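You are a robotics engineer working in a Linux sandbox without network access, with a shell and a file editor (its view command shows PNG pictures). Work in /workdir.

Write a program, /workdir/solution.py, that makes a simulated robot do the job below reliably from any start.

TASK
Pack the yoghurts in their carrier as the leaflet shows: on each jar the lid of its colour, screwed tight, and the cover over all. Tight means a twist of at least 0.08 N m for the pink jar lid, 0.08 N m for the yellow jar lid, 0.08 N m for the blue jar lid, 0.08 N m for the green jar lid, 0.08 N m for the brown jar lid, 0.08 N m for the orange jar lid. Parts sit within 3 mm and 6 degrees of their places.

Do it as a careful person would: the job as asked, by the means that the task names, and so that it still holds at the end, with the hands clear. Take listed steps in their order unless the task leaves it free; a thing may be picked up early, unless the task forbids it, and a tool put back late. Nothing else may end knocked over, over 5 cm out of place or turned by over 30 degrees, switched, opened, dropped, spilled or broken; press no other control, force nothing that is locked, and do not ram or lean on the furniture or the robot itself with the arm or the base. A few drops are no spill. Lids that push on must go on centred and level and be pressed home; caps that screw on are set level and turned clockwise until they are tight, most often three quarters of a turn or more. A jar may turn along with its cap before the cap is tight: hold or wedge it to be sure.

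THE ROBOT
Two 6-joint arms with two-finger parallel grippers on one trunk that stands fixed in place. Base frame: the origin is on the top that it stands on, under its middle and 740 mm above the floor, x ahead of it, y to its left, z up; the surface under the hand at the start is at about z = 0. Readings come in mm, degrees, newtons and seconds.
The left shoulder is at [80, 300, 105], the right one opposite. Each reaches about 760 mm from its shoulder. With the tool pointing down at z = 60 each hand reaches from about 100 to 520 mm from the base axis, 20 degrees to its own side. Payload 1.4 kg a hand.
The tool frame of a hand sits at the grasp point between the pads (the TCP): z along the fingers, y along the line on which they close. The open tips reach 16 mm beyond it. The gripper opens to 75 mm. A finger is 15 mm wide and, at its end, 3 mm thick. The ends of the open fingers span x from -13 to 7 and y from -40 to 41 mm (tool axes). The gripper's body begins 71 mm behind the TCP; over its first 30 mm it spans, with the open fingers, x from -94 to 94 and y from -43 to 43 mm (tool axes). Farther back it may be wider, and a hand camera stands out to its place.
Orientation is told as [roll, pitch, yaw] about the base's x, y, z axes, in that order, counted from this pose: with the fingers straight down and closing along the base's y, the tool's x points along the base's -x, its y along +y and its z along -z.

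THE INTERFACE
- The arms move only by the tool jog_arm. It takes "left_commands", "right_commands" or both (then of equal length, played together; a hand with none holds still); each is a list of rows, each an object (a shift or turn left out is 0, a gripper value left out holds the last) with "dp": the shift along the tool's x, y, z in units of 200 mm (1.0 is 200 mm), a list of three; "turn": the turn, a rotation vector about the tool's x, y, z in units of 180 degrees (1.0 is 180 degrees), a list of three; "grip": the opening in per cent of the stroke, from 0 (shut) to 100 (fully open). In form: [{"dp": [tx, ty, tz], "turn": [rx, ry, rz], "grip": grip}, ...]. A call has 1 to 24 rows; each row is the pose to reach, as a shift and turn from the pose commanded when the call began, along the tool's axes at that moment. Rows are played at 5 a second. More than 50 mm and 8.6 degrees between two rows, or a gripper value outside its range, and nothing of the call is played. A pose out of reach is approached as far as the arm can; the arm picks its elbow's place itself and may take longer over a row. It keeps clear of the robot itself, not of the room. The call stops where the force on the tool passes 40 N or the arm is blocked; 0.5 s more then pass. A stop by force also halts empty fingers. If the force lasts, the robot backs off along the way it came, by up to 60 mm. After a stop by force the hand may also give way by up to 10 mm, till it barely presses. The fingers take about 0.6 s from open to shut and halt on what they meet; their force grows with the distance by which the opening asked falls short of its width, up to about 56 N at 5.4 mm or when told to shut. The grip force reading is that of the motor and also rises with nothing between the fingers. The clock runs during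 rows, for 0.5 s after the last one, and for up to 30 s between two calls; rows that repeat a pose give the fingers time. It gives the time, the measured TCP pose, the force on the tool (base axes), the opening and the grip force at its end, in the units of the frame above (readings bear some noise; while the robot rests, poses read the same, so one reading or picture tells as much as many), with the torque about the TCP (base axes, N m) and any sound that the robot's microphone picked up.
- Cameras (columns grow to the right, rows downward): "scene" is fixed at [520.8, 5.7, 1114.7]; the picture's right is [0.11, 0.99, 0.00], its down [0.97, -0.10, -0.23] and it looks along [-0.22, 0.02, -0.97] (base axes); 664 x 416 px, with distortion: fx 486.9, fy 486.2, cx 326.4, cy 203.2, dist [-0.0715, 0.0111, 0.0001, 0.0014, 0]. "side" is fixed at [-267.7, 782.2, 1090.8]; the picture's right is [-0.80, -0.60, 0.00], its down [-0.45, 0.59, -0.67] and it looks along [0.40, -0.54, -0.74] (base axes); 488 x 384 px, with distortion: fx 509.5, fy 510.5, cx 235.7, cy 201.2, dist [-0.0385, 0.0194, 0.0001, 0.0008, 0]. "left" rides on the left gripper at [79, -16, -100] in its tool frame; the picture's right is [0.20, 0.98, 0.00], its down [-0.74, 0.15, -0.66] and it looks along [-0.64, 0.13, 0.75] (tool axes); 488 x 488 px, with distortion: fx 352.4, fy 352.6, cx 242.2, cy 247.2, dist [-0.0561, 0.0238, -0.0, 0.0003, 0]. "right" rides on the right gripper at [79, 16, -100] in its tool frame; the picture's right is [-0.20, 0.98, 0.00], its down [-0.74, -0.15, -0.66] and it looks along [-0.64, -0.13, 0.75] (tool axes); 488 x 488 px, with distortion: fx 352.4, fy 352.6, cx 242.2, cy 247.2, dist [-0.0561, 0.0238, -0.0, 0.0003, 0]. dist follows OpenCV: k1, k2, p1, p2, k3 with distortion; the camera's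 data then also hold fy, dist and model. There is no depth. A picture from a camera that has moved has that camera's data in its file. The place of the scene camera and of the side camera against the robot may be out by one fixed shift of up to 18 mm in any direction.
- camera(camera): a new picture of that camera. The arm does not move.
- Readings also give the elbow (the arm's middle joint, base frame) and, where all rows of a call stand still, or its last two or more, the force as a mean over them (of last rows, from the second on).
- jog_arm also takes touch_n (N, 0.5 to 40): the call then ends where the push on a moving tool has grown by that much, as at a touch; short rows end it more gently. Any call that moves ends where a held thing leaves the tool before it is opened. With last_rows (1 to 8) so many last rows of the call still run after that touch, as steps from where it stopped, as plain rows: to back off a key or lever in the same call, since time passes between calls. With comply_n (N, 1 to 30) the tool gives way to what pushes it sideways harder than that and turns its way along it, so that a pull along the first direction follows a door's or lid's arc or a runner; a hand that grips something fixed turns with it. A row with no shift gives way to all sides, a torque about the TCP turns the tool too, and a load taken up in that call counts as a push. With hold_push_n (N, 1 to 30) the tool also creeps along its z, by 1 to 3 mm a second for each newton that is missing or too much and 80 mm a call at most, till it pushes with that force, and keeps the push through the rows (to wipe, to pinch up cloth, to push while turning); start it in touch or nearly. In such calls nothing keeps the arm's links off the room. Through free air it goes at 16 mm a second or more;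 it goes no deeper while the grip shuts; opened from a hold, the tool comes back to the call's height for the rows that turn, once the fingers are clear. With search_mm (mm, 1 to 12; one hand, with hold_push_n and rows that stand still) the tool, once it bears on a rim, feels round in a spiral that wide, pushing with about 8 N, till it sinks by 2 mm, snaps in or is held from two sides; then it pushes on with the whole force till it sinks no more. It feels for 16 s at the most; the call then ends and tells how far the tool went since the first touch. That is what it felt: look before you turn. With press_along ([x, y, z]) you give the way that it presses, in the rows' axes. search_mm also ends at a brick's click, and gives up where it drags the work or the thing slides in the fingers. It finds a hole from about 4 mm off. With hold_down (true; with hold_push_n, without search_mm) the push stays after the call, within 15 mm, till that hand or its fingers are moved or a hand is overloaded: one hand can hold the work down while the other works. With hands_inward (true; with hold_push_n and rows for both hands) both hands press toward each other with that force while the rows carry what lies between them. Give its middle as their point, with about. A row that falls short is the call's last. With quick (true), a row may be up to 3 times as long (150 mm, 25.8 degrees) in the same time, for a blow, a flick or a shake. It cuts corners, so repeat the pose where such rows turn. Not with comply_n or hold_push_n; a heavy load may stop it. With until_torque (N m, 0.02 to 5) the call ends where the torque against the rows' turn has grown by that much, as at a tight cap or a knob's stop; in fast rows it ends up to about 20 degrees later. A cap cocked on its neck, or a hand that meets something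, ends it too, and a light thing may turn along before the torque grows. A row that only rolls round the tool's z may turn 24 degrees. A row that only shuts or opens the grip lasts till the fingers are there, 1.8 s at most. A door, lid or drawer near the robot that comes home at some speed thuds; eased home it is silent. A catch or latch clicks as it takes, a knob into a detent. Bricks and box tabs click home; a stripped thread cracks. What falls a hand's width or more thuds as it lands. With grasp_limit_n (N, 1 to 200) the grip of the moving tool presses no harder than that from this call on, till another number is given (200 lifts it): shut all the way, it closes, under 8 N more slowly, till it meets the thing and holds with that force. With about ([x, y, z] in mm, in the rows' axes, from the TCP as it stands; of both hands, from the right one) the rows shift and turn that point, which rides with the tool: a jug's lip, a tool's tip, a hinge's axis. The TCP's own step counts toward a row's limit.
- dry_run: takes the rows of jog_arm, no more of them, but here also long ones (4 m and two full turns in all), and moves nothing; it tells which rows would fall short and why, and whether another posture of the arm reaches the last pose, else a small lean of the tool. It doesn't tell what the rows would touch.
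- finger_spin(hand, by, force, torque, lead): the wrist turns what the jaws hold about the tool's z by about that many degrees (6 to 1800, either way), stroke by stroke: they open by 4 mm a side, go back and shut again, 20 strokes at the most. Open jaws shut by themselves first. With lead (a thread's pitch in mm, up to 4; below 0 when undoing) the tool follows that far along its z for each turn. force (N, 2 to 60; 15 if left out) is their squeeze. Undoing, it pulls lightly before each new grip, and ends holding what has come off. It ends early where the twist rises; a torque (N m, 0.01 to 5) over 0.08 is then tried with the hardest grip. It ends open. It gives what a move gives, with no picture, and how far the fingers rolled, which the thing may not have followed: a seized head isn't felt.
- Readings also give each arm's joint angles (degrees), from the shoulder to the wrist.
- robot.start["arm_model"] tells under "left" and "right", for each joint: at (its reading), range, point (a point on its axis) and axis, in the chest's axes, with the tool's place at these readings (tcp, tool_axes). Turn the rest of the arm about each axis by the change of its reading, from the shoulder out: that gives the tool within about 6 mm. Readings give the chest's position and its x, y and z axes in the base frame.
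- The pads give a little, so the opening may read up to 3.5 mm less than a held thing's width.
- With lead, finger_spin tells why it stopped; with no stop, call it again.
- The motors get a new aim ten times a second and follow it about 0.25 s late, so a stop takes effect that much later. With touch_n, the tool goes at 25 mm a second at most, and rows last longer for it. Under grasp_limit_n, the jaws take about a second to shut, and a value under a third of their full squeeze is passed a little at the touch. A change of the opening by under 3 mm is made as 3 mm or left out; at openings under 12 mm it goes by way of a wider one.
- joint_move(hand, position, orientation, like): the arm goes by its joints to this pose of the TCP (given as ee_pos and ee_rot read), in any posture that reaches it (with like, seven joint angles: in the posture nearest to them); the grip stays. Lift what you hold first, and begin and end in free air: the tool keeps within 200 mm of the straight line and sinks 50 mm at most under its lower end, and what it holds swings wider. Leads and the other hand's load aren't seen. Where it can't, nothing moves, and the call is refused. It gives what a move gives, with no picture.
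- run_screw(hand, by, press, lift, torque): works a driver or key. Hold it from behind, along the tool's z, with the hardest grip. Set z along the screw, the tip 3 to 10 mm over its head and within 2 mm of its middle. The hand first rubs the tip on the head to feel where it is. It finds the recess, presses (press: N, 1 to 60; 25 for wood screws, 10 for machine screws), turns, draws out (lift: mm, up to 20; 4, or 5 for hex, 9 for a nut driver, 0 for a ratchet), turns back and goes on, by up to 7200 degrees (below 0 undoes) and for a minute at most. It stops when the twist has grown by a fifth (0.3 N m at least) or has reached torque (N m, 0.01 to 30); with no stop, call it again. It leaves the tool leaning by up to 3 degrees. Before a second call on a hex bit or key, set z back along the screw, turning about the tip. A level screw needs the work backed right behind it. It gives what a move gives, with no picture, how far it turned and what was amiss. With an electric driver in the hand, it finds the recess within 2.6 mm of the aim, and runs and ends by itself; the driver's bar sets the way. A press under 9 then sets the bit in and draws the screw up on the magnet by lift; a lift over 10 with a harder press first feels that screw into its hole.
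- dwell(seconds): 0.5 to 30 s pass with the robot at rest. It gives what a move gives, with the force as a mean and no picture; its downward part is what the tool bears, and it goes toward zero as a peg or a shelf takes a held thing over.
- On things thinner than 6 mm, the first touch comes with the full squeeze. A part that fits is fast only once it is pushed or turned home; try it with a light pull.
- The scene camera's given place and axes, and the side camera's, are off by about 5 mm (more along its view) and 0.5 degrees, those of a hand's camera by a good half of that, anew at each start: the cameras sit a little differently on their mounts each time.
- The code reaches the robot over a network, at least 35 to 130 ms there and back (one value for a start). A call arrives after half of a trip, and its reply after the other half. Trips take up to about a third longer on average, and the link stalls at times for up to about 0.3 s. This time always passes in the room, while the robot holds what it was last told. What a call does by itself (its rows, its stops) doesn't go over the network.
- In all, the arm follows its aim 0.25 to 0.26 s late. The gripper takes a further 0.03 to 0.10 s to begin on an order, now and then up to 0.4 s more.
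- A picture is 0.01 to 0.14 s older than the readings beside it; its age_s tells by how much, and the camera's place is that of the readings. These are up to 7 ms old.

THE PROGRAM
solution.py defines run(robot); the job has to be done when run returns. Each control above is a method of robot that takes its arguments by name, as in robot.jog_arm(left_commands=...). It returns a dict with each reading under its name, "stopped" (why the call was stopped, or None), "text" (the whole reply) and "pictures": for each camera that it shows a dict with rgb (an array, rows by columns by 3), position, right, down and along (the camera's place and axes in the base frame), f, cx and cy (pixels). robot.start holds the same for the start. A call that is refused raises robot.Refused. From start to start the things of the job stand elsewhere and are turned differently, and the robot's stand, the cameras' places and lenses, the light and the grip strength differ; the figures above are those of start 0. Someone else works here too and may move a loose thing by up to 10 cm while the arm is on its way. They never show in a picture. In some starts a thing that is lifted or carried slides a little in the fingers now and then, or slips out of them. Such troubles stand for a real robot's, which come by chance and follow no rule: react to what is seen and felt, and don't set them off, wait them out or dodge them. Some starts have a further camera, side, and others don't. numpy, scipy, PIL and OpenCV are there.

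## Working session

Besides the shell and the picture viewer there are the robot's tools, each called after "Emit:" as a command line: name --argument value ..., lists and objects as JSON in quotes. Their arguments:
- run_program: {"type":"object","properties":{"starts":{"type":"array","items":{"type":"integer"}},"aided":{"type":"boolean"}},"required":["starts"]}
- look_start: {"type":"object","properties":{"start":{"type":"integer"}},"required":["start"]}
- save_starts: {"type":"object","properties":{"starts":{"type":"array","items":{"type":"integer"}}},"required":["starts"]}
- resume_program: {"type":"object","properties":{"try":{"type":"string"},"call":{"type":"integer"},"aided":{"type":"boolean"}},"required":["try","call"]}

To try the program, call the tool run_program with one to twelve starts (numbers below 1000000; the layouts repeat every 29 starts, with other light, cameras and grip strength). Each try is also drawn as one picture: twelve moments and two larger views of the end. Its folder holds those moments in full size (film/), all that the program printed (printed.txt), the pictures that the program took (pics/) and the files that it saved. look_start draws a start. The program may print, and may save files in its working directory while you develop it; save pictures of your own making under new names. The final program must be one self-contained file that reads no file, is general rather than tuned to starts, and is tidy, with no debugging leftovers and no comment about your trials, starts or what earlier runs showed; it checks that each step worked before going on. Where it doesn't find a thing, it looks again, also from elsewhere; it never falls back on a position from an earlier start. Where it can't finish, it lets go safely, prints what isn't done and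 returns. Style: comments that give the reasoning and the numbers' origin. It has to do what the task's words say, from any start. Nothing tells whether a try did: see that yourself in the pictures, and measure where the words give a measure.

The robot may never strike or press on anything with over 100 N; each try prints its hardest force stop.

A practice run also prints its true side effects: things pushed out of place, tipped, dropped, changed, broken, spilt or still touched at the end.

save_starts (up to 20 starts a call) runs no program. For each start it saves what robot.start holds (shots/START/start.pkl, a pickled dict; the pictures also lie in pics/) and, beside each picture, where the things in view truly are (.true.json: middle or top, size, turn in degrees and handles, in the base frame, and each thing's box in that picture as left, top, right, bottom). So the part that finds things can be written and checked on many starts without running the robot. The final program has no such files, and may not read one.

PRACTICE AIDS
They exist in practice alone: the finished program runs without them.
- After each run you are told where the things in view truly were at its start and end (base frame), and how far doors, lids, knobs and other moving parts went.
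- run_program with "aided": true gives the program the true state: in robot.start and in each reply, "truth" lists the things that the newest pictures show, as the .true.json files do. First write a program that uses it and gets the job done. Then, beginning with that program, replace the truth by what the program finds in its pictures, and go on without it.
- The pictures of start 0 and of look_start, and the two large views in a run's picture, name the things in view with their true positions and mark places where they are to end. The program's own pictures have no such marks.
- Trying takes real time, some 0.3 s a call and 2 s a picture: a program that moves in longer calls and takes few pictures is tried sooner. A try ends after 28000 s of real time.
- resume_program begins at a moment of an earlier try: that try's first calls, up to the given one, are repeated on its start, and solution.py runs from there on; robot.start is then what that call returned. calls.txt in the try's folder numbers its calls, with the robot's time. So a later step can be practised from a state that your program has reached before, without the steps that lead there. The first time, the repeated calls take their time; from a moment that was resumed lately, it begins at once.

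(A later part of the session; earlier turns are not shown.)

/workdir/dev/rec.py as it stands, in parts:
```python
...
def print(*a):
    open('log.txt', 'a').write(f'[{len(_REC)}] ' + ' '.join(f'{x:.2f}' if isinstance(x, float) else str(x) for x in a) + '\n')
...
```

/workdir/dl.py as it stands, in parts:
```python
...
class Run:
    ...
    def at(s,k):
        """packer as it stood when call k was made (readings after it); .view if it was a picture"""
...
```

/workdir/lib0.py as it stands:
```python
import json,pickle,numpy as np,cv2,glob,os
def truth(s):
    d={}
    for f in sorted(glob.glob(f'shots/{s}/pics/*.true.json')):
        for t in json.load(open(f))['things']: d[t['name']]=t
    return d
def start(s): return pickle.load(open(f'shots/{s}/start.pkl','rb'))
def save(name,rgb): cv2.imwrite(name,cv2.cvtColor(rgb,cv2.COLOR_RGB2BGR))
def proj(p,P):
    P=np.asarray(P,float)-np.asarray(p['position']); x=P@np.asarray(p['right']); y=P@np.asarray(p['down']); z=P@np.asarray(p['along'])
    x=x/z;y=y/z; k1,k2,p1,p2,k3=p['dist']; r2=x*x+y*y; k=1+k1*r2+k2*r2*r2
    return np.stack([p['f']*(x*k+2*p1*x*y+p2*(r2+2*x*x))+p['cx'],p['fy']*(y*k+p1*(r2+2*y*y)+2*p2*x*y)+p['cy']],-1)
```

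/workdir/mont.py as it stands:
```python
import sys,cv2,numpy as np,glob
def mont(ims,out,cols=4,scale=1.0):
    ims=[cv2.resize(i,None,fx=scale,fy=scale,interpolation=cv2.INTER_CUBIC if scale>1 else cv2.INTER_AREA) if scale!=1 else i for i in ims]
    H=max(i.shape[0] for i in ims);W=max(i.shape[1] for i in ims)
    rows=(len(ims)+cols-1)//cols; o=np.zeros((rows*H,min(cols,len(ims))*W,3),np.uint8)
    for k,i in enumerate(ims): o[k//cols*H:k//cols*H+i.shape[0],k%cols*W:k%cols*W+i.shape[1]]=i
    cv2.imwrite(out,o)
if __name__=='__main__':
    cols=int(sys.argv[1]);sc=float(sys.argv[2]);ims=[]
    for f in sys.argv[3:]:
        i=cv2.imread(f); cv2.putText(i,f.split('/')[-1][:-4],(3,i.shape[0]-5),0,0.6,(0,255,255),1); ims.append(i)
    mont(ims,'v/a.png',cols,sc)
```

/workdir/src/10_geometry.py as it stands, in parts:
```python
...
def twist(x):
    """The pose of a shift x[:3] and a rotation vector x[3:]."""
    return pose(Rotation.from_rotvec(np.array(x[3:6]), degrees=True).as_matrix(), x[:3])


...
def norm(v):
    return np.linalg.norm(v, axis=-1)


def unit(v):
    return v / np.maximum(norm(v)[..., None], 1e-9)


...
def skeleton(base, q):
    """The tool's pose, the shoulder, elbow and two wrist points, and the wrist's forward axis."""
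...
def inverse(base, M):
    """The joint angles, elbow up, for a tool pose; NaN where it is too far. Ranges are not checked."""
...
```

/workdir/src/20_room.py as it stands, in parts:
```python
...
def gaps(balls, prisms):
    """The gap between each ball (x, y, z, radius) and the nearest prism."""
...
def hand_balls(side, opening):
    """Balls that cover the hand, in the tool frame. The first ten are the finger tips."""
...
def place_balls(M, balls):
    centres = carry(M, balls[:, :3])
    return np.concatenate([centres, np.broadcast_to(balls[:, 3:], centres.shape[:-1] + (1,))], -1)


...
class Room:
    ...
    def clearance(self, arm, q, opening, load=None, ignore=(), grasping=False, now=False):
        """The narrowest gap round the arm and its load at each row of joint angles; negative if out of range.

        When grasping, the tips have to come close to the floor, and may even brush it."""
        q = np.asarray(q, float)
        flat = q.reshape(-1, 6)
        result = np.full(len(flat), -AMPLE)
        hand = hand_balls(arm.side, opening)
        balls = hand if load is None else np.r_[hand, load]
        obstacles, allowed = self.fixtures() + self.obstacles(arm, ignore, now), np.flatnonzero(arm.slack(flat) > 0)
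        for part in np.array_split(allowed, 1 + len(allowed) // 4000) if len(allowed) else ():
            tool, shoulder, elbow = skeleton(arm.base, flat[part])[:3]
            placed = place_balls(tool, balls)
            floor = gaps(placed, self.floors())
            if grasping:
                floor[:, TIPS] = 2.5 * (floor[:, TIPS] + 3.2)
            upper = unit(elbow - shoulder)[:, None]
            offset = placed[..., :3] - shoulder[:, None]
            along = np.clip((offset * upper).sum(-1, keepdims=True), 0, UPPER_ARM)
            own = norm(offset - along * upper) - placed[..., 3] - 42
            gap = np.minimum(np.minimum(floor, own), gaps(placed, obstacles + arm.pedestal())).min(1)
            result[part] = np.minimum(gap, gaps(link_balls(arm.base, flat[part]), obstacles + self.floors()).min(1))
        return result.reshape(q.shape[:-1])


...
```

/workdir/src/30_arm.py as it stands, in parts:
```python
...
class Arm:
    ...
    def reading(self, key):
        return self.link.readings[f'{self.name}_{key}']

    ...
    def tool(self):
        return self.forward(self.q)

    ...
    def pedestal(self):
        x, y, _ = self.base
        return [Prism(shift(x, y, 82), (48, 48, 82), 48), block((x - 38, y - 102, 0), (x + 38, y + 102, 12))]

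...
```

```bash
cd /workdir && cat src/80_pack.py dev/rec.py dl.py build.sh
```

```text
# ---------------------------------------------------------------- doing the job

class Packer(Tracker):
    """Brings each thing to its seat, looking before every step and checking after it."""

    def seat(self, thing):
        return self.carrier.at @ seat_of(thing)

    def height(self, arm):
        """How high over its seat the held thing is."""
        return (inv(self.seat(arm.held)) @ arm.tool @ arm.grip)[2, 3]

    def check_surroundings(self, place):
        for thing in self.room.things:
            if thing.doubted and thing.at is not None and min(p.distance(place) for p in thing.prisms()) < 170:
                raise Trouble(f'the {thing.name} is not where it was')

    def shut_on(self, arm, thing, grasp):
        """Takes the hand from the standoff to its grasp and shuts it there."""
        tool = thing.at @ grasp
        if np.isinf(way_costs(self.room, arm, thing, tool[None], BACKING_OUT[:2], GRASPS[thing.kind].opening)[0]):
            raise Trouble(f'the way to the {thing.name} is not free')
        arm.steer(tool)
        grip = inv(arm.tool) @ thing.at
        arm.set_opening(0, grasp_limit_n=GRASPS[thing.kind].force)
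        grip[1, 3] = 0                          # shutting has centred it
        arm.held, arm.grip, thing.at = thing, grip, None
        self.check_hold(arm)

    def holds(self, arm):
        """The pads give, so that a held thing reads up to 3.5 mm narrower than it is."""
        widths = {'jar': 2 * JAR_HALF, 'lid': [2 * LID_RADIUS] * 3, 'cover': 2 * COVER_BAR.half}[arm.held.kind]
        return -4.5 < arm.width - widths[np.argmax(abs(arm.grip[1, :3]))] < 2.5

    def check_hold(self, arm):
        if not self.holds(arm):
            raise Trouble(f'the {arm.held.name} is not held as it should be')

    def take(self, arm, thing, grasp, views):
        self.travel(arm, arm.solve(thing.at @ grasp @ shift(z=-STANDOFF)), GRASPS[thing.kind].opening)
        for leeway in 10, 5:
            before, views = thing.at, views + [self.shoot(arm)]
            if not self.track(thing, views) or norm((thing.at - before)[:3, 3]) > leeway:
                thing.doubted = True
            self.check_surroundings(before[:3, 3])
            arm.steer(thing.at @ grasp @ shift(z=-30), 4)
        self.shut_on(arm, thing, grasp)
        arm.nudge(z=12, step=6)
        arm.straight(arm.forward(arm.q_aim) @ shift(z=12 - STANDOFF))
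        self.check_hold(arm)
        self.track_held(self.shoot(arm))

    def let_go(self, arm, opening):
        """Eases the strain in the soft arm first, or the hand would jump as it opens."""
        thing = arm.held
        at = arm.tool @ arm.grip
        arm.straight(arm.tool)
        arm.set_opening(opening)
        arm.held, thing.at = None, at
        arm.straight(arm.tool @ shift(z=-STANDOFF))

    def set_down(self, arm, at):
        thing, tool = arm.held, at @ inv(arm.grip)
        self.travel(arm, arm.solve(shift(z=8) @ tool @ shift(z=10 - STANDOFF)))
        self.check_hold(arm)
        self.track_held(self.shoot(arm))
        self.check_surroundings(at[:3, 3])
        arm.steer(shift(z=10) @ at @ inv(arm.grip))
        arm.nudge(z=-20 if thing.kind == 'jar' else -16, step=5)        # a jar's weight has to leave the arm too
        self.let_go(arm, GRASPS[thing.kind].opening)
        thing.at = at

    def look_at_work(self, arm):
        """One picture shows both the held thing and the carrier, so that the arm's errors cancel."""
        self.check_hold(arm)
        view = self.shoot(arm)
        self.track_held(view)
        if not self.track_carrier(view):
            self.carrier.doubted = True
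            raise Trouble('the carrier is not where it was')

    def line_up(self, arm, at):
        """Brings the held thing to just over its seat, turned like the given pose."""
        thing = arm.held
        turned = inv(self.seat(thing)) @ at

        def hover():
            return self.seat(thing) @ shift(z=HOVER[thing.kind]) @ turned @ inv(arm.grip)

        lookouts = raised(arm.solve(hover()), np.arange(2, 24, 2))
        good = (altitude(arm, lookouts, arm.load()) > SAFE_HEIGHT + 4) & (arm.slack(lookouts) > 0)
        self.travel(arm, lookouts[np.argmax(good)])
        self.look_at_work(arm)
        self.move(arm, arm.solve(hover()))
        for _ in range(4):
            self.look_at_work(arm)
            off = untwist(inv(hover() @ arm.grip) @ arm.tool @ arm.grip)
            if norm(off[:2]) < .8 and norm(off[3:]) < 1.5:
                return
            arm.settle(hover())

    def lower_jar(self, arm):
        jar = arm.held
        arm.nudge(z=-self.height(arm) + 14, step=3)
        if self.height(arm) > 24:
            raise Trouble(f'the {jar.name} stands on the rim of its pocket')
        arm.nudge(z=-self.height(arm) - 6, step=5)
        if self.height(arm) > 5:
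            raise Trouble(f'the {jar.name} sticks in its pocket')
        self.let_go(arm, 62)
        view = self.shoot(arm)
        self.track_carrier(view)
        jar.at = jar.alike(self.seat(jar), jar.at)
        at, share = refit(jar, jar.at, [view], level_prior(2), self.in_the_way(jar))
        if share > .45 and norm((at - jar.at)[:3, 3]) > 6:
            jar.at = at
            raise Trouble(f'the {jar.name} is not down in its pocket')
        jar.seat = seat_of(jar)

    def turn_lid(self, arm):
        """One clockwise stroke, pushing lightly. Gives how far the lid was turned and whether it came to a stop."""
        lid, seat = arm.held, self.seat(arm.held)
        before, start = arm.tool, inv(seat) @ arm.forward(arm.q_aim)
        start[:2, 3] -= (start @ arm.grip)[:2, 3]
        angles = np.arange(1, 25) * 7.5
        q = arm.solve(seat @ turn(2, -angles) @ shift(z=-angles / 90) @ start)          # the thread's pitch is 4 mm
        free = self.room.clearance(arm, arm.solve(shift(z=4) @ arm.forward(q)), GRASPS['lid'].opening,
                                   ignore=[self.jars[lid.colour]]) > 1.5
        free &= (arm.slack(q) > 0) & (arm.slack(arm.solve(arm.forward(q) @ shift(z=-STANDOFF))) > 0)
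        q = q[np.cumprod(free) > 0]
        if not len(q):
            raise Trouble(f'there is no room to turn the {lid.name}')
        stopped = arm.play(q, until_torque=TIGHTENING)
        return -heading(arm.tool @ inv(before)) % 360, stopped

    def regrip_lid(self, lid):
        """Takes the lid on its jar in the way that allows the longest stroke."""
        options, grasps = [], GRASPS['lid']
        for arm in self.arms:
            costs = way_costs(self.room, arm, lid, variants(lid, lid.at[None], grasps.poses)[0], BACKING_OUT,
                              grasps.opening)
            costs += grasps.costs[:, None] + 4 * crowding(stroke_steps(costs), 12) + (abs(arm.q - PARKED).max() < 6)
            grasp, turned = np.unravel_index(np.argmin(costs), costs.shape)
            options.append((costs.min(), arm, variants(lid, pose()[None], grasps.poses)[0, grasp, turned]))
        cost, arm, grasp = min(options, key=lambda option: option[0])
        self.travel(arm, arm.solve(lid.at @ grasp @ shift(z=-STANDOFF)), grasps.opening)
        view = self.shoot(arm)
        if not self.track_carrier(view):
            self.carrier.doubted = True
            raise Trouble('the carrier is not where it was')
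        seat = self.seat(lid)
        at, share = refit(lid, seat @ shift(z=2), [view], lambda poses: (inv(seat) @ poses)[:, :2, 3] / 1.,
                          self.in_the_way(lid, self.jars[lid.colour]))
        print('   lid on jar', untwist(inv(seat) @ lid.alike(at, seat)), share)
        if share < .45:
            lid.doubted = True
            raise Trouble(f'the {lid.name} is not on its jar')
        lid.at = seat @ shift(z=np.clip((inv(seat) @ at)[2, 3], 0, 10)) @ turn(2, heading(inv(seat) @ lid.at))
        self.shut_on(arm, lid, grasp)
        return arm

    def screw_lid(self, arm):
        lid = arm.held
        arm.nudge(z=-self.height(arm), step=3)
        stops = 0
        for _ in range(12):
            print('   height', self.height(arm))
            angle, stopped = self.turn_lid(arm)
            print('   turned', angle, stopped, self.height(arm), arm.reading('wrist_torque'), arm.reading('ft_force'))
            self.let_go(arm, GRASPS['lid'].opening)
            lid.at = lid.alike(self.seat(lid), lid.at)
            stops = stops + 1 if stopped else 0
            if stops > 1:
                lid.seat = seat_of(lid)
                return
            arm = self.regrip_lid(lid)
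            arm.nudge(z=-4, step=4)
        raise Trouble(f'the {lid.name} does not get tight')

    def fetch(self, thing, setbacks):
        if thing.at is None or thing.doubted:
            self.locate(thing)
        plan = Plan(self.room, thing, self.seat(thing), setbacks)
        arm, grasp = plan.pick() or (None, None)
        camera = [] if arm is None else [(thing.at @ grasp @ shift(z=-STANDOFF) @ told_eye(arm.side))[:3, 3]]
        views = self.locate(thing, arm, camera)
        choice = plan.pick()
        if choice is None:
            raise Trouble(f'there is no way to take the {thing.name}')
        self.take(choice[0], thing, choice[1], views)
        return plan

    def holder(self, thing):
        return next((arm for arm in self.arms if arm.held is thing), None)

    def deliver(self, arm, plan, may_pack):
        thing, choice = arm.held, plan.place(arm, may_pack)
        if choice is None:
            raise Trouble(f'there is no place for the {thing.name}')
        packs, at = choice
        if not packs:
            return self.set_down(arm, at)
        self.line_up(arm, at)
        {'jar': self.lower_jar, 'lid': self.screw_lid}[thing.kind](arm)

    def back_off(self):
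        """After trouble each hand rises. One that has lost its hold opens, and its thing is looked for."""
        for arm in self.arms:
            if arm.held and not self.holds(arm):
                thing, arm.held = arm.held, None
                thing.at, thing.doubted = arm.tool @ arm.grip, True
                arm.set_opening(min(max(arm.width + 12, 62), FULL_OPENING))
            if altitude(arm, arm.q, arm.load()) < SAFE_HEIGHT:
                start = arm.tool
                ways = [shift(z=up) @ start @ shift(z=-back) for up, back in
                        ([(40, 0), (25, 20), (0, 40)] if arm.held else [(0, 45), (20, 25), (30, 0)])]
                for way in ways:
                    if arm.slack(arm.solve(way)) > 0:
                        arm.straight(way)
                        break

    def pack(self, thing):
        setbacks = misses = 0
        for _ in range(16):
            try:
                self.review()
                if not self.holder(thing):
                    plan, misses = self.fetch(thing, setbacks), 0
                else:
                    plan, misses = Plan(self.room, thing, self.seat(thing), setbacks), misses + 1
                self.deliver(self.holder(thing), plan, misses < 3)
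            except Trouble as trouble:
                print(trouble)
                setbacks += 1
                self.back_off()
            if thing.seat is not None:
                return True
        return False


TIGHTENING = .15


def run(robot):
    packer = Packer(robot)
    packer.survey()
    for thing in (*packer.jars.values(), *packer.lids.values()):
        packer.pack(thing)
    for arm in packer.arms:
        packer.park(arm)


# ---- practice hooks
import builtins, pickle, time, traceback, os, functools, resource
np.set_printoptions(precision=1, suppress=True, linewidth=220)
_REC, _T0, _P = [], time.time(), [None]
def print(*a):
    open('log.txt', 'a').write(f'[{len(_REC)}] ' + ' '.join(f'{x:.2f}' if isinstance(x, float) else str(x) for x in a) + '\n')
def _put(e):
    _REC.append(0)
    with open('rec.pkl', 'ab') as f: pickle.dump(e, f)
    if len(_REC) > _MAXCALLS or time.time() - _T0 > _MAXREAL: raise SystemExit('practice limit')
_MAXCALLS, _MAXREAL = 1200, 3300
def _state():
    p = _P[0]
    return dict(arms={a.name: dict(offsets=a.offsets, mount=a.mount, base=a.base, white=a.white, aim=a.aim, aim_known=a.aim_known, first_q=a.first_q, landmark=a.landmark, grip=a.grip, held=a.held and a.held.name) for a in p.arms},
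                things={t.name: (t.at, t.seat, t.doubted, t.doubts) for t in p.room.things}, room=(p.room.board, p.room.wall, p.room.leaflets))
_call = Link.call
def _rec_call(self, control, **kw):
    t0 = time.time(); st = _state()
    if time.process_time() > 900: raise SystemExit('practice cpu limit')
    try: reply = _call(self, control, **kw)
    except Trouble as e:
        _put(dict(control=control, kw=kw, refused=str(e), state=st)); raise
    d = {k: v for k, v in reply.items() if k not in ('pictures', 'arm_model')}
    pics = {c: dict(p, rgb=cv2.imencode('.png', p['rgb'])[1]) for c, p in (reply.get('pictures') or {}).items()}
    _put(dict(control=control, kw=kw, reply=d, pics=pics, real=time.time() - t0, tag=getattr(self, 'tag', ''), state=st))
    for t in reply.get('truth') or []: self.truth[t['name']] = t
    for l in reply.get('text', '').split('\n'):
        if any(w in l for w in ('leant', 'out of reach', 'sound', 'heard', 'thud', 'crack')): print('!!', l[:200])
    if reply.get('stopped') and 'until_torque' not in kw: print('!! stopped', reply['stopped'])
    return reply
Link.call = _rec_call
_init = Observer.__init__
def _rec_init(self, robot):
    _init(self, robot); _P[0] = self; self.link.truth = {t['name']: t for t in robot.start.get('truth') or []}
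    _put(dict(control='start', kw={}, reply={k: v for k, v in robot.start.items() if k not in ('pictures', 'arm_model')},
                     pics={c: dict(p, rgb=cv2.imencode('.png', p['rgb'])[1]) for c, p in (robot.start.get('pictures') or {}).items()}))
Observer.__init__ = _rec_init
def _dump(): pass
def _tn(t): return {'jar': f'{t.colour} yoghurt jar', 'lid': f'{t.colour} jar lid', 'cover': 'carrier cover', 'carrier': 'yoghurt carrier'}[t.kind]
def _err(t, at=None):
    at = t.at if at is None else at
    T = _P[0].link.truth.get(_tn(t))
    if at is None: return f'{t.name}: unknown'
    s = f'{t.name} {at[:3, 3].round()} tilt {tilt(at):.0f}'
    return s + (f" err {(at[:3, 3] - T['centre']).round()} truetilt {T['tilt']}" if T else '')
def _rel(t):
    T, C = (_P[0].link.truth.get(_tn(x)) for x in (t, _P[0].carrier))
    if not T or not C: return ''
    y = C['yaw'] + 180 * round((heading(_P[0].carrier.at) - C['yaw']) / 180)
    return f"true off seat {(np.array(T['centre']) - C['centre']) @ rot(2, y) - seat_of(t)[:3, 3]} yaw {wrap(T['yaw'] - C['yaw'], 90)} tilt {T['tilt']}"
def _trace(cls, name, before=None, after=None):
    f = getattr(cls, name, None)
    if f is None: return
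    @functools.wraps(f)
    def g(self, *a, **k):
        link = _P[0].link; old = getattr(link, 'tag', ''); link.tag = old + '/' + name
        if before: print(name, before(self, *a, **k))
        try: r = f(self, *a, **k)
        finally: link.tag = old
        if after:
            s = after(self, r, *a, **k)
            if s: print(name, '->', s)
        return r
    setattr(cls, name, g)
def _pitch(t, grasp): return f'pitch {np.degrees(np.arctan2(grasp[2, 0], -grasp[2, 2])):.0f} h {grasp[2, 3]:.0f}'
_trace(Packer, 'survey', after=lambda s, r: '\n   ' + '\n   '.join(_err(t) + (' doubted' if t.doubted else '') for t in s.room.things))
_trace(Packer, 'pack', lambda s, t: f'==== {t.name} real {time.time() - _T0:.0f} cpu {time.process_time():.0f} mem {resource.getrusage(0).ru_maxrss // 1000}', lambda s, r, t: (_dump(), f'{r} {_rel(t)}')[1])
_trace(Packer, 'find', lambda s, things, *a, **k: [t.name for t in things][:3])
_trace(Packer, 'locate', after=lambda s, r, t, *a, **k: f'{len(r)} views ' + _err(t))
_trace(Packer, 'take', lambda s, arm, t, g, v: f'{arm.name} {_pitch(t, g)}', lambda s, r, arm, t, g, v: f'w {arm.width} {_pitch(t, inv(arm.grip))} grip {arm.grip[:3, 3]} ' + _err(t, arm.tool @ arm.grip))
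_trace(Packer, 'set_down', lambda s, arm, at: f'{at[:3, 3]} tilt {tilt(at):.0f}')
_trace(Packer, 'look_at_work', after=lambda s, r, arm: f'off seat {(inv(s.seat(arm.held)) @ arm.tool @ arm.grip)[:3, 3]} tilt {tilt(inv(s.seat(arm.held)) @ arm.tool @ arm.grip):.1f} grip {arm.grip[:3, 3]} {_pitch(0, inv(arm.grip))} | {_rel(arm.held)}')
for _n in ('line_up', 'lower_jar', 'screw_lid', 'regrip_lid', 'calibrate_on_carrier', 'review', 'back_off', 'fetch', 'lower_cover'): _trace(Packer, _n)
_run = run
def run(robot):
    try: _run(robot)
    except BaseException: print(traceback.format_exc())
    print(f'END real {time.time() - _T0:.0f} cpu {time.process_time():.0f}'); _dump()
"""offline loader"""
import glob,pickle,sys,time,os
for _f in sorted(glob.glob('/workdir/src/*.py')): exec(compile(open(_f).read(),_f,'exec'))
from mont import mont
np.set_printoptions(precision=2,suppress=True,linewidth=220)
class FakeRobot:
    Refused=Exception
    def __init__(s,start): s.start=start
def load_rec(f):
    out=[]
    with open(f,'rb') as h:
        while True:
            try: e=pickle.load(h)
            except EOFError: return out
            out+=e if isinstance(e,list) else [e]
class Run:
    def __init__(s,d):
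        s.dir=d if '/' in d else glob.glob('/workdir/runs/'+d)[0]; s.rec=load_rec(s.dir+'/rec.pkl')
    def at(s,k):
        """packer as it stood when call k was made (readings after it); .view if it was a picture"""
        p=Packer(FakeRobot(s.rec[0]['reply'])); p.truth={}
        for e in s.rec[:k+1]:
            if 'reply' in e:
                p.link.readings.update(e['reply'])
                for t in e['reply'].get('truth') or []: p.truth[t['name']]=t
        st=s.rec[k]['state']; p.by={t.name:t for t in p.room.things}
        for a in p.arms:
            a.__dict__.update(st['arms'][a.name]); a.held=a.held and p.by[a.held]
        for n,v in st['things'].items(): t=p.by[n]; t.at,t.seat,t.doubted,t.doubts=v
        p.room.board,p.room.wall,p.room.leaflets=st['room']
        p.view=s.view(k,p); return p
    def view(s,k,p):
        for c,q in s.rec[k].get('pics',{}).items():
            for a in p.arms:
                if a.name==c:
                    w=[e['reply'][c+'_gripper_width'] for e in s.rec[:k+1] if c+'_gripper_width' in e.get('reply',{})][-1]
                    v=View(a,dict(q,rgb=cv2.imdecode(q['rgb'],1)),[x for o in p.arms for x in (o.trunk(o.q) if o is a else o.prisms(o.q))]); v.opening=w; v.k=k; return v
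    def shots(s,tag=''): return [k for k,e in enumerate(s.rec) if e['control']=='camera' and tag in e.get('tag','')]
def bgr(v): return np.ascontiguousarray(v.rgb[...,::-1])
def dots(im,uv,c=(0,0,255),s=1,r=1):
    for p in np.reshape(uv,(-1,2)):
        if np.isfinite(p).all() and abs(p).max()<5000: cv2.circle(im,tuple(int(x) for x in np.round(((p+.5)*s-.5)*16)),int(16*r),c,-1,cv2.LINE_AA,4)
    return im
def big(im,s): return cv2.resize(im,None,fx=s,fy=s,interpolation=cv2.INTER_CUBIC)
def draw(p,v,s=1,held=True):
    im=big(bgr(v),s)
    for t in p.room.things:
        at=t.at
        for a in p.arms:
            if a.held is t and held: at=a.tool@a.grip
        if at is None: continue
        for e in (carrier_outline if t.kind=='carrier' else outline_of(t))(at,v):
            if len(e.points): dots(im,v.project(carry(at,e.points)),(0,0,255) if t.kind!='carrier' else (255,0,0),s,.8)
    cv2.putText(im,str(v.k),(3,18),0,.6,(0,255,255),2); return im
#!/bin/bash
# usage: build.sh            -> the plain program;  build.sh dev/a.py dev/b.py -> with practice hooks appended
cd /workdir; cat src/*.py "$@" > solution.py; python3 -m py_compile solution.py && wc -l solution.py
```

```bash
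cd /workdir && cat a11.py heldset.py a6.py mock.py mont.py ed.py; ls runs; ls dev exp; free -m; df -h /workdir | tail -1
```

```text
from heldset import *
rng=np.random.default_rng(1); L=[]; ims=[]
for d,k,p,v in heldset(sys.argv[2:],int(sys.argv[1])):
    arm=v.arm; t=arm.held
    if not p.holds(arm): continue
    t0=time.time(); p.track_held(v); w0=p.worth; p.track_held(v); g=arm.grip; w=p.worth; t0=time.time()-t0
    s=rng.normal(0,[4,4,8]); arm.grip=shift(s[0],0,s[1])@pose(p=g[:3,3])@turn(1,s[2])@pose(g[:3,:3]); p.track_held(v); w1=p.worth; p.track_held(v)
    e=untwist(inv(g)@t.alike(arm.grip,g)); L.append((t.kind=='lid',w,norm(e[:3]),norm(e[3:]),t0,w1))
    if norm(e[:3])>2 or norm(e[3:])>2.5 or w<.5:
        im=big(bgr(v),2)
        for G,c in (g,(255,0,0)),(arm.grip,(0,0,255)):
            for ed in outline_of(t)(v.tool@G,v): dots(im,v.project(carry(v.tool@G,ed.points)),c,2,1.5)
        im=im[150:620,270:730].copy(); cv2.putText(im,f'{d[9:]}:{k} {w:.2f} {p.worth:.2f} {e.round()}',(3,18),0,.5,(0,255,255),1); ims.append(im)
L=np.array(L)
for lid in 0,1:
    x=L[L[:,0]==lid]; print(lid,len(x),'worth',np.percentile(x[:,1],[0,2,10,50,90]),'mm',np.percentile(x[:,2],[50,90,98,100]),'deg',np.percentile(x[:,3],[50,90,98,100]),'t',x[:,4].mean())
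print(len(ims)); mont(ims[:12],'m206.png',4)
from dl import *
def heldset(runs,every=1):
    for d in runs:
        R=Run(d); S=[k for k in R.shots() if any(w in R.rec[k]['tag'] for w in('look_at_work','take','set_down'))]
        for k in S[::every]:
            p=R.at(k); v=p.view
            if v.arm.held and v.arm.held.kind!='cover': yield d,k,p,v
from dl import *
rng=np.random.default_rng(0)
A=[];B=[]
for d in '013_start0','013_start6','013_start12':
    R=Run(d); S=R.shots()
    k0=[k for k in S if '/survey' not in R.rec[k]['tag']][0]
    anchor=R.at(k0).carrier.at; lm={'left':anchor,'right':anchor}
    E=[]
    for k in S:
        if not any(w in R.rec[k]['tag'] for w in('look_at_work','regrip_lid','lower_jar')): continue
        p=R.at(k); v=p.view; arm=v.arm
        import dl; sn=dl.snap; last=[]
        def spy(*a,**kw): r=sn(*a,**kw); last[:]=r[1][0]; return r
        dl.snap=spy
        for trial in range(2):
            a=rng.uniform(0,6.28); r=rng.uniform(40,100)
            arm.landmark=lm[arm.name]@shift(r*np.cos(a),r*np.sin(a))@turn(2,rng.normal(0,5)); ok=p.track_carrier(v); B.append((*last,ok))
        arm.landmark=lm[arm.name]; ok=p.track_carrier(v); lm[arm.name]=arm.landmark; A.append((*last,ok)); dl.snap=sn
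        if arm.held and arm.held.kind!='cover':
            t=arm.held; T=p.truth.get({'jar':f'{t.colour} yoghurt jar','lid':f'{t.colour} jar lid'}[t.kind]); C=p.truth['yoghurt carrier']
            p.track_held(v)
            true=(np.array(T['centre'])-C['centre'])@rot(2,C['yaw']); est=(inv(p.carrier.at)@arm.tool@arm.grip)[:3,3]
            E.append((k,t.kind=='lid',true[2]-seat_of(t)[2,3],*(est-true)))
    E=np.array(E)
    for lid in 0,1:
        s=(E[:,1]==lid)&(E[:,2]<(50,30)[lid]); print(d,'lid' if lid else 'jar',s.sum(),'mean',E[s,3:].mean(0),'sd',E[s,3:].std(0),'worst',E[s][np.argsort(-norm(E[s,3:5]))[:3]][:,[0,3,4,5]].tolist().__repr__()[:0], np.round(E[s][np.argsort(-norm(E[s,3:5]))[:3]][:,[0,3,4,5]],1).tolist())
A,B=np.array(A),np.array(B)
print('unmoved',A[:,2].mean(),np.percentile(A[:,0]/A[:,1],[0,2,10,50])); s=B[:,1]>30; print('moved',B[:,2].mean(),B[s,2].mean(),np.percentile(B[s,0]/B[s,1],[50,90,98,100]))
"""kinematic mock: vision replaced by belief; checks planner and control flow"""
from dl import *
import json,traceback
class Mock:
    class Refused(Exception): pass
    def __init__(s,start):
        s.start=start; s.r={k:v for k,v in start.items() if k!='pictures'}; s.n=0; s.rows=0; s.pics=0
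        s.cmd={h:pose(Rotation.from_euler('xyz',s.r[h+'_ee_rot'],degrees=True).as_matrix()@DOWN,s.r[h+'_ee_pos']) for h in('left','right')}; s.turned=0
    def out(s,stop=None):
        s.n+=1
        for h,M in s.cmd.items(): s.r[h+'_ee_pos']=M[:3,3].copy(); s.r[h+'_ee_rot']=Rotation.from_matrix(M[:3,:3]@DOWN).as_euler('xyz',degrees=True)
        return dict(s.r,stopped=stop,text='')
    def jog_arm(s,left_commands=None,right_commands=None,**k):
        h='left' if left_commands else 'right'; rows=left_commands or right_commands; assert 1<=len(rows)<=24; M0=s.cmd[h]; last=np.eye(4); s.rows+=len(rows)
        for r in rows:
            D=twist(np.r_[200*np.array(r.get('dp',[0,0,0])),180*np.array(r.get('turn',[0,0,0]))]); d=untwist(inv(last)@D); last=D
            if norm(d[:3])>50 or norm(d[3:])>8.6: raise s.Refused(f'row too long {d}')
            s.cmd[h]=M0@D
            if 'grip' in r: s.r[h+'_gripper_width']=r['grip']*.75 or s.width
            if 'until_torque' in k:
                s.turned+=7.5
                if s.turned>450: return s.out('torque')
        return s.out()
    def joint_move(s,**k): return s.out()
    def camera(s,camera): s.pics+=1; return dict(pictures={camera:s.start['pictures'][camera]})
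def shut(self,arm,thing,grasp):
    self.link.robot.width={'jar':49.9,'lid':47.6,'cover':(16 if abs(grasp[1,1])>.7 else 59)}[thing.kind]; return _shut(self,arm,thing,grasp)
_shut=Packer.shut_on; Packer.shut_on=shut
for n in('track','track_carrier','track_held'): setattr(Packer,n,lambda *a,**k:True)
Packer.notice=lambda *a:None
import dl; dl.refit=lambda t,at,*a,**k:(at,1.); dl.find_pot=lambda t,p,v:(1,t.at); Packer.locate=lambda *a,**k:[]; dl.best_views=lambda v,*a:v; dl.fit_cover=lambda at,*a,**k:(1,at); dl.print=lambda *a:(a[0].startswith('   ') if isinstance(a[0],str) else 0) or LOG.append('' if any(str(a[0])[-9:] in x for x in LOG) else f'[{str(a[0])[-28:]}]')
def layout(n):
    start=pickle.load(open(f'shots/{n}/start.pkl','rb')); T={}
    for f in glob.glob(f'shots/{n}/pics/*.true.json'):
        j=json.load(open(f)); T.update({t['name']:t for t in (j if isinstance(j,list) else j['things'])})
    p=Packer(Mock(start)); room=p.room; P=lambda t:pose(rot(2,t['yaw']),t['centre'])
    room.board=pose(rot(2,wrap(T['jar board']['yaw'],90)),T['jar board']['centre']) if 'jar board' in T else shift(322,-24,6); room.wall=shift(y=room.board[1,3]-462)
    room.leaflets=[shift(T[k]['centre'][0]-96,T[k]['centre'][1]) if k in T else shift(room.board[0,3]+235,room.board[1,3]+y) for k,y in(('carton leaflet',-220),('yoghurt leaflet',220))]
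    known=pickle.load(open('poses.pkl','rb')).get(n%29,{}) if os.path.exists('poses.pkl') else {}
    for t in room.things:
        x=T.get({'jar':f'{t.colour} yoghurt jar','lid':f'{t.colour} jar lid','cover':'carrier cover','carrier':'yoghurt carrier'}[t.kind])
        if t.name in known: t.at=known[t.name]
        elif x:
            t.at=P(x)
            if x['tilt']>4:
                c=np.array(x['centre'])-room.board[:3,3]; az=(0 if c[0]>0 else 180) if abs(c[0])-170>abs(c[1])-400 else 90*np.sign(c[1])
                t.at=pose(rot(2,az)@rot(1,x['tilt']),x['centre'])
    y=heading(p.carrier.at); p.carrier.at=p.carrier.at@turn(2,wrap(y+70,180)-70-y)
    return p
def say(name,f):
    g=getattr(Packer,name)
    def h(self,*a,**k): LOG.append(f(self,*a)); return g(self,*a,**k)
    setattr(Packer,name,h)
LOG=[]
say('take',lambda s,arm,t,g,v:f'{arm.name[0]}{np.degrees(np.arctan2(g[2,0],-g[2,2])):.0f}')
say('set_down',lambda s,arm,at:f'>({at[0,3]:.0f},{at[1,3]:.0f},t{tilt(at):.0f})')
if __name__=='__main__':
  for n in map(int,sys.argv[1:]):
    p=layout(n); t0=time.time(); p.wake(); out=[]
    for t in (*p.jars.values(),*p.lids.values(),*([p.cover] if hasattr(p,'lower_cover') else [])):
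        if t.at is None: out.append(t.name+' ?'); continue
        p.link.robot.turned=0; LOG.clear(); at=t.at; ok=p.pack(t); out.append((t.colour or 'C')[:2]+':'+''.join(LOG)+('' if ok else f' FAIL {at[:3,3].round()} {tilt(at):.0f}'))
    r=p.link.robot; print(n,' '.join(out),f'| {time.time()-t0:.0f}s',flush=True)
import sys,cv2,numpy as np,glob
def mont(ims,out,cols=4,scale=1.0):
    ims=[cv2.resize(i,None,fx=scale,fy=scale,interpolation=cv2.INTER_CUBIC if scale>1 else cv2.INTER_AREA) if scale!=1 else i for i in ims]
    H=max(i.shape[0] for i in ims);W=max(i.shape[1] for i in ims)
    rows=(len(ims)+cols-1)//cols; o=np.zeros((rows*H,min(cols,len(ims))*W,3),np.uint8)
    for k,i in enumerate(ims): o[k//cols*H:k//cols*H+i.shape[0],k%cols*W:k%cols*W+i.shape[1]]=i
    cv2.imwrite(out,o)
if __name__=='__main__':
    cols=int(sys.argv[1]);sc=float(sys.argv[2]);ims=[]
    for f in sys.argv[3:]:
        i=cv2.imread(f); cv2.putText(i,f.split('/')[-1][:-4],(3,i.shape[0]-5),0,0.6,(0,255,255),1); ims.append(i)
    mont(ims,'v/a.png',cols,sc)
def sub(f,pairs):
    s=open(f).read()
    for a,b in pairs:
        assert a in s,(f,a)
        s=s.replace(a,b)
    open(f,'w').write(s)
def between(f,a,b,new):
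    s=open(f).read(); i=s.index(a); j=s.index(b,i) if b else len(s); open(f,'w').write(s[:i]+new+s[j:])
003_start0
004_start0
004_start16
005_start16
006_start16
007_start16
008_start16
009_start1
010_start1
011_start15
011_start19
011_start23
012_start11
012_start13
012_start14
012_start17
012_start22
012_start25
012_start27
012_start9
013_start0
013_start12
013_start6
dev:
rec.py

exp:
base.py
cal0.py
e1.py
e2.py
e3.py
e4.py
e5.py
vis0.py
               total        used        free      shared  buff/cache   available
Mem:            3984         355        3545          13         313        3629
Swap:              0           0           0
/dev/vda        252G  3.1G   79G   4% /
```

```bash
cd /workdir && ls runs/013_start12; grep -n "robot's body" -B6 -A12 runs/013_start12/log.txt | cut -c1-220 | head -120
```

```text
log.txt
pics
printed.txt
rec.pkl
solution.py
```

```bash
cd /workdir && grep -h "robot's body" runs/*/log.txt runs/*/printed.txt | cut -c1-250 | sort | uniq -c | sort -rn | head -20; python3 - <<'E'
from dl import *
for d in '013_start0','013_start6','013_start12':
    R=Run(d)
    for k,e in enumerate(R.rec):
        if 'reply' in e and "robot's body" in (e['reply'].get('stopped') or ''):
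            p=R.at(k); print(d,k,e['tag'],e['reply']['text'][:600].replace('\n',' | '))
            for a in p.arms: print(a.name,a.q,a.reading('joint angles'),a.tool[:3,3])
E
```

```text
      1 [933] !! right hand out of reach, approached as far as the arm can: row 20 (row 20: the arm would meet the robot's body; short by 12.0 mm and 2.0 degrees)
      1 [1030] !! right hand out of reach, approached as far as the arm can: row 17 (row 17: the arm would meet the robot's body; short by 7.0 mm and 2.0 degrees)
      1 [1014] !! right hand out of reach, approached as far as the arm can: row 11 (row 11: the arm would meet the robot's body; short by 5.0 mm and 3.0 degrees)
      1 [1009] !! right hand out of reach, approached as far as the arm can: row 11 (row 11: the arm would meet the robot's body; short by 3.0 mm and 2.0 degrees)
```

```bash
cd /workdir && grep -l "robot's body" runs/*/log.txt; python3 - <<'E'
from dl import *
for d in '013_start0','013_start6','013_start12':
    R=Run(d)
    for k,e in enumerate(R.rec):
        if 'reply' in e and "robot's body" in (e['reply'].get('text') or ''):
            p=R.at(k); print(d,k,e['tag'],e['reply']['text'][:200].replace('\n',' | '))
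            for a in p.arms: print(a.name,a.q,a.reading('joint angles'),a.tool[:3,3])
            a=p.arms[1]; rows=e['kw']['right_commands']
            T=np.array([a.aim@twist(np.r_[200*np.array(r['dp']),180*np.array(r['turn'])]) for r in rows]); q=inverse(a.told_base,T)
            print(np.c_[np.arange(1,len(q)+1),q,T[:,:3,3],p.room.clearance(a,q+a.offsets,66,ignore=p.room.things)].round()[-8:])
E
grep -n "no free way" runs/013_start12/log.txt | head -3; grep -n "no free way" -B8 runs/013_start12/log.txt | head -30 | cut -c1-200
```

```text
runs/013_start0/log.txt
runs/013_start6/log.txt
013_start0 932 /pack/fetch/take time: 1908.3 | left_ee_pos: [187.2, 301.2, 216.2] | left_ee_rot: [2.0, -43.0, -2.0] | left_ft_force: [-0.6, 0.3, 0.0] | left_wrist_torque: [-0.03, 0.05, -0.02] | left_gripper_width: 65.5 | left_grasp_force: 0.1 | l
left [ -1.51 -54.2  117.32  75.24   1.42   0.82] [1.9, -54.8, 0.0, 117.8, 74.0, 91.9, 0.0] [184.93 297.37 216.19]
right [-13.29 -46.39 145.57  69.25  38.2   72.69] [-12.7, -47.0, 0.0, 145.3, 68.9, 54.6, -69.3] [ 186.26 -262.19   78.85]
[[  13.  -13.  -59.  111.   86.   20.   28.  148. -282.  235.   28.]
 [  14.  -15.  -56.  111.   86.   24.   38.  159. -283.  236.   30.]
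 [  15.  -17.  -53.  111.   85.   28.   47.  171. -284.  236.   30.]
 [  16.  -16.  -52.  120.   81.   30.   52.  185. -282.  199.   30.]
 [  17.  -15.  -50.  128.   77.   31.   57.  192. -278.  161.   15.]
 [  18.  -13.  -49.  136.   73.   33.   62.  193. -272.  123.   18.]
 [  19.  -12.  -47.  144.   69.   35.   67.  187. -264.   85.   15.]
 [  20.  -11.  -47.  148.   67.   36.   70.  182. -260.   67.    8.]]
013_start6 1008 /pack/fetch/take time: 1976.0 | left_ee_pos: [172.6, 300.9, 204.6] | left_ee_rot: [1.5, -39.0, -1.4] | left_ft_force: [-0.6, -1.0, -1.7] | left_wrist_torque: [0.01, -0.01, 0.04] | left_gripper_width: 48.4 | left_grasp_force: 15.4
left [ -2.31 -54.39 118.45  76.39   1.49   2.04] [2.6, -55.2, 0.0, 118.6, 77.6, 92.3, 0.9] [170.6  298.65 210.47]
right [  0.83 -48.88 144.05  67.31 -27.74 -75.04] [0.5, -50.1, 0.0, 144.5, 64.8, 116.0, 73.4] [ 198.24 -337.42   85.9 ]
[[   5.    1.  -47.  129.   77.  -21.  -36.  173. -332.  140.   23.]
 [   6.    1.  -47.  132.   75.  -22.  -43.  178. -331.  130.   25.]
 [   7.    1.  -48.  135.   73.  -23.  -50.  183. -331.  119.   20.]
 [   8.    1.  -48.  138.   70.  -24.  -56.  188. -331.  109.   18.]
 [   9.    1.  -49.  140.   68.  -25.  -63.  193. -332.   99.   15.]
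 [  10.    1.  -50.  143.   66.  -26.  -70.  198. -333.   90.   13.]
 [  11.    1.  -50.  146.   64.  -27.  -76.  203. -335.   80.   11.]
 [  12.    1.  -51.  147.   62.  -27.  -80.  205. -336.   75.   11.]]
013_start6 1013 /pack/fetch/take time: 1984.7 | left_ee_pos: [172.6, 300.9, 204.6] | left_ee_rot: [1.5, -39.0, -1.4] | left_ft_force: [-0.1, -0.4, -1.4] | left_wrist_torque: [0.0, 0.02, 0.04] | left_gripper_width: 48.4 | left_grasp_force: 15.3 | l
left [ -2.31 -54.39 118.45  76.39   1.49   2.04] [2.6, -55.2, 0.0, 118.6, 77.6, 92.3, 0.9] [170.6  298.65 210.47]
right [  1.73 -48.7  143.83  67.59 -28.27 -75.3 ] [1.2, -49.9, 0.0, 144.3, 65.1, 116.4, 73.5] [ 198.53 -336.84   86.88]
[[   5.    1.  -47.  130.   77.  -21.  -36.  173. -333.  140.   22.]
 [   6.    1.  -47.  132.   75.  -22.  -43.  178. -332.  130.   24.]
 [   7.    1.  -48.  135.   73.  -23.  -50.  183. -332.  120.   20.]
 [   8.    1.  -49.  138.   70.  -24.  -56.  188. -332.  109.   18.]
 [   9.    1.  -49.  140.   68.  -25.  -63.  193. -332.  100.   15.]
 [  10.    1.  -50.  143.   66.  -26.  -69.  198. -333.   90.   13.]
 [  11.    1.  -51.  146.   64.  -27.  -76.  203. -335.   80.   11.]
 [  12.    1.  -51.  147.   63.  -27.  -79.  205. -336.   76.   11.]]
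013_start6 1029 /pack/fetch/take time: 2011.1 | left_ee_pos: [172.5, 300.9, 204.5] | left_ee_rot: [1.5, -39.0, -1.4] | left_ft_force: [-0.1, -1.0, -2.5] | left_wrist_torque: [0.0, 0.04, 0.02] | left_gripper_width: 48.2 | left_grasp_force: 15.5 | l
left [ -2.32 -54.42 118.48  76.4    1.5    2.05] [2.6, -55.2, 0.0, 118.6, 77.6, 92.3, 0.9] [170.49 298.65 210.37]
right [  3.04 -48.97 145.48  65.87 -29.12 -81.69] [2.7, -50.2, 0.0, 145.9, 63.4, 117.4, 80.1] [ 205.34 -335.1    81.87]
[[  10.   -1.  -50.  127.   66.  -13.  -34.  217. -316.  171.   30.]
 [  11.   -0.  -51.  128.   67.  -14.  -41.  216. -313.  166.   30.]
 [  12.   -0.  -51.  130.   68.  -15.  -49.  214. -311.  162.   30.]
 [  13.   -0.  -52.  131.   68.  -15.  -57.  214. -309.  158.   30.]
 [  14.    0.  -53.  133.   68.  -17.  -64.  214. -310.  148.   30.]
 [  15.    1.  -51.  138.   66.  -22.  -71.  213. -319.  118.   28.]
 [  16.    2.  -50.  144.   64.  -26.  -78.  209. -329.   88.   15.]
 [  17.    3.  -49.  147.   63.  -29.  -82.  206. -334.   73.   11.]]
291:[1305] the right arm has no free way
296:[1306] the right arm has no free way
298:[1306] the right arm has no free way
283-[1271] pack ==== green lid real 3524 cpu 268 mem 660
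284-[1274] locate -> 1 views green lid [489. -74.  19.] tilt 0 err [-4. -4. -1.] truetilt 0
285-[1274] take right pitch -20 h 12
286-[1287] take -> w 47.7 pitch -22 h 10 grip [-0.5 -0.4 11.4] green lid [476. -76.  68.] tilt 3 err [-2.  0. -1.] truetilt 0
287-[1289] the carrier is not where it was
288-[1295] the carrier is not where it was
289-[1301] the carrier is not where it was
290-[1304] set_down [115. -55.   8.] tilt 0
291:[1305] the right arm has no free way
292-[1305] set_down [165. -30.   8.] tilt 0
293-[1306] !! right hand out of reach, approached as far as the arm can: row 4 (row 4: joint 4 at its end (1 is at the shoulder); short by 20.0 mm and 3.0 degrees)
294-[1306] the right arm was stopped: a row fell short
295-[1306] set_down [115. -55.   8.] tilt 0
296:[1306] the right arm has no free way
297-[1306] set_down [115. -55.   8.] tilt 0
298:[1306] the right arm has no free way
299-[1306] set_down [115.  20.   8.] tilt 0
300:[1306] the right arm has no free way
301-[1306] set_down [115.  95.   8.] tilt 0
302:[1306] the right arm has no free way
303-[1306] set_down [115. -55.   8.] tilt 0
304:[1306] the right arm has no free way
305-[1306] set_down [115. -55.   8.] tilt 0
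306:[1306] the right arm has no free way
307-[1306] set_down [115.  95.   8.] tilt 0
308:[1306] the right arm has no free way
309-[1306] set_down [115. -55.   8.] tilt 0
310:[1306] the right arm has no free way
311-[1306] set_down [115.  95.   8.] tilt 0
312:[1306] the right arm has no free way
```

```bash
cd /workdir && python3 - <<'E'
from dl import *
R=Run('013_start6'); p=R.at(1008); a=p.arms[1]
for q in ([-12,-47,145.5,68,35.5,68.5],[1,-50.5,146.3,63,-27,-78],[3,-49.3,146,64,-28,-81],[1,-50,143,66,-26,-70]):
    q=np.array(q,float); tool,sh,el,wr,hub,ah=skeleton(a.told_base,q); B=hand_balls(-1,66); P=place_balls(tool,B)
    a.base=a.told_base
    g=gaps(P,a.pedestal()); k=np.argsort(g)[:3]; print('ped',g[k],B[k],P[k])
    up=unit(el-sh); off=P[:,:3]-sh; al=np.clip(off@up,0,264); own=norm(off-al[:,None]*up)-P[:,3]-42; k=np.argsort(own)[:2]; print('own',own[k],B[k],P[k]); print(sh,el,wr,hub)
E
grep -n "dry_run" -r exp/*.py | head; sed -n 1,40p exp/base.py
```

```text
ped [14.67 21.05 21.82] [[  -5.     30.    -83.     16.  ]
 [  95.     18.   -113.     20.  ]
 [  -4.98   44.98  -53.     11.98]] [[ 137.77 -288.13  146.14   16.  ]
 [ 100.76 -379.17  108.92   20.  ]
 [ 133.91 -264.94  122.23   11.98]]
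own [15.06 15.21] [[ -5.    30.   -83.    16.  ]
 [ -4.98  44.98 -53.    11.98]] [[ 137.77 -288.13  146.14   16.  ]
 [ 133.91 -264.94  122.23   11.98]]
[  79.56 -304.16  105.  ] [-109.3  -264.02  285.05] [ 136.4  -316.24  308.17] [ 153.3  -319.83  236.22]
ped [26.52 29.33 30.  ] [[ -5.   -30.   -83.    16.  ]
 [ -4.98 -44.98 -53.    11.98]
 [ -3.   -35.    14.     2.  ]] [[ 150.18 -307.81  142.62   16.  ]
 [ 145.96 -324.27  113.71   11.98]
 [ 177.39 -350.56   59.73    2.  ]]
own [16.96 22.05] [[ -4.98 -44.98 -53.    11.98]
 [ -5.   -30.   -83.    16.  ]] [[ 145.96 -324.27  113.71   11.98]
 [ 150.18 -307.81  142.62   16.  ]]
[  80.   -299.65  105.  ] [-123.68 -303.21  272.92] [ 126.1  -298.85  307.86] [ 152.86 -298.38  238.86]
ped [26.95 28.63 30.  ] [[ -5.   -30.   -83.    16.  ]
 [ -4.98 -44.98 -53.    11.98]
 [ -3.   -35.    14.     2.  ]] [[ 150.84 -304.49  142.1    16.  ]
 [ 146.12 -320.9   113.24   11.98]
 [ 176.67 -347.68   59.01    2.  ]]
own [16.19 22.19] [[ -4.98 -44.98 -53.    11.98]
 [ -5.   -30.   -83.    16.  ]] [[ 146.12 -320.9   113.24   11.98]
 [ 150.84 -304.49  142.1    16.  ]]
[  79.97 -298.95  105.  ] [-119.9  -309.43  277.15] [ 130.09 -296.33  308.16] [ 154.52 -295.05  238.32]
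ped [21.27 25.66 30.  ] [[ -5.   -30.   -83.    16.  ]
 [ -4.98 -44.98 -53.    11.98]
 [ -3.   -35.    14.     2.  ]] [[ 144.51 -311.33  157.13   16.  ]
 [ 140.53 -329.14  129.     11.98]
 [ 171.49 -353.23   73.74    2.  ]]
own [17.5  25.76] [[ -4.98 -44.98 -53.    11.98]
 [ -5.   -30.   -83.    16.  ]] [[ 140.53 -329.14  129.     11.98]
 [ 144.51 -311.33  157.13   16.  ]]
[  80.   -299.65  105.  ] [-122.21 -303.18  274.7 ] [ 125.57 -298.86  321.79] [ 152.08 -298.39  252.7 ]
import numpy as np, pickle, cv2, time, os
from scipy.spatial.transform import Rotation as Rot
np.set_printoptions(precision=2,suppress=True,linewidth=200)
R0=np.diag([-1.,1,-1])
def Rx(a): a=np.radians(a);c,s=np.cos(a),np.sin(a);return np.array([[1,0,0],[0,c,-s],[0,s,c]])
def Ry(a): a=np.radians(a);c,s=np.cos(a),np.sin(a);return np.array([[c,0,s],[0,1,0],[-s,0,c]])
def Rz(a): a=np.radians(a);c,s=np.cos(a),np.sin(a);return np.array([[c,-s,0],[s,c,0],[0,0,1]])
def T(R=np.eye(3),p=(0,0,0)):
    M=np.eye(4);M[:3,:3]=R;M[:3,3]=p;return M
def inv(M): return T(M[:3,:3].T,-M[:3,:3].T@M[:3,3])
def pose(p,rpy): return T(Rot.from_euler('xyz',rpy,degrees=True).as_matrix()@R0,p)
def rpy(M): return Rot.from_matrix(M[:3,:3]@R0).as_euler('xyz',degrees=True)
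def rv(R): return np.degrees(Rot.from_matrix(R[:3,:3]).as_rotvec())
SIDE={'left':1,'right':-1}
LO=np.array([-148,-88,2,-88,-88,-118.]);HI=np.array([148,118,175,88,88,118.])
def fk(h,q,links=False):
    R=Rz(q[0]); p0=np.array([60.,300*SIDE[h],105]); p1=p0+R@[20,0,0]
    p2=p1+R@Ry(q[1])@[0,0,264]; p3=p2+R@Ry(q[1]+q[2]-13.76)@[0,0,252.25]
    Rw=R@Ry(q[1]+q[2]+q[3]-180); p4=p3+Rw@[0,0,-74]
    Rt=Rw@Rx(q[4])@Rz(q[5])@R0
    M=T(Rt,p4+Rt@[44,0,166.3])
    return (M,[p0,p1,p2,p3,p4],[np.array([0,0,1.]),R[:,1],R[:,1],R[:,1],Rw[:,0],-Rt[:,2]]) if links else M
def ik(h,M):
    W=M[:3,3]-M[:3,:3]@[44,0,166.3]-[60,300*SIDE[h],105]
    q0=np.degrees(np.arctan2(W[1],W[0]))
    a,b,c=Rot.from_matrix(Rz(-q0)@M[:3,:3]@R0).as_euler('YXZ',degrees=True)
    r=np.hypot(W[0],W[1])-20+74*np.sin(np.radians(a)); z=W[2]+74*np.cos(np.radians(a))
    cs=(r*r+z*z-264**2-252.25**2)/(2*264*252.25)
    if abs(cs)>1: return None
    e=np.arccos(cs); q1=np.degrees(np.arctan2(r,z)-np.arctan2(252.25*np.sin(e),264+252.25*np.cos(e)))
    q2=np.degrees(e)+13.76
    return np.array([q0,q1,q2,a+180-q1-q2,b,c])
def ok(q,m=2): return q is not None and (q>LO+m).all() and (q<HI-m).all()
def readq(h,r):
    a=r[h+'_joint angles'];s=SIDE[h]
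    return np.array([-s*a[0],a[1],a[3],a[4],s*(a[5]-90),s*a[6]])
def campose(p): return T(np.array([p['right'],p['down'],p['along']]).T,p['position'])
class Bot:
    def __init__(s,robot):
        s.robot=robot;s.r=robot.start;s.cmd={h:s.meas(h) for h in SIDE};s.log=[]
```

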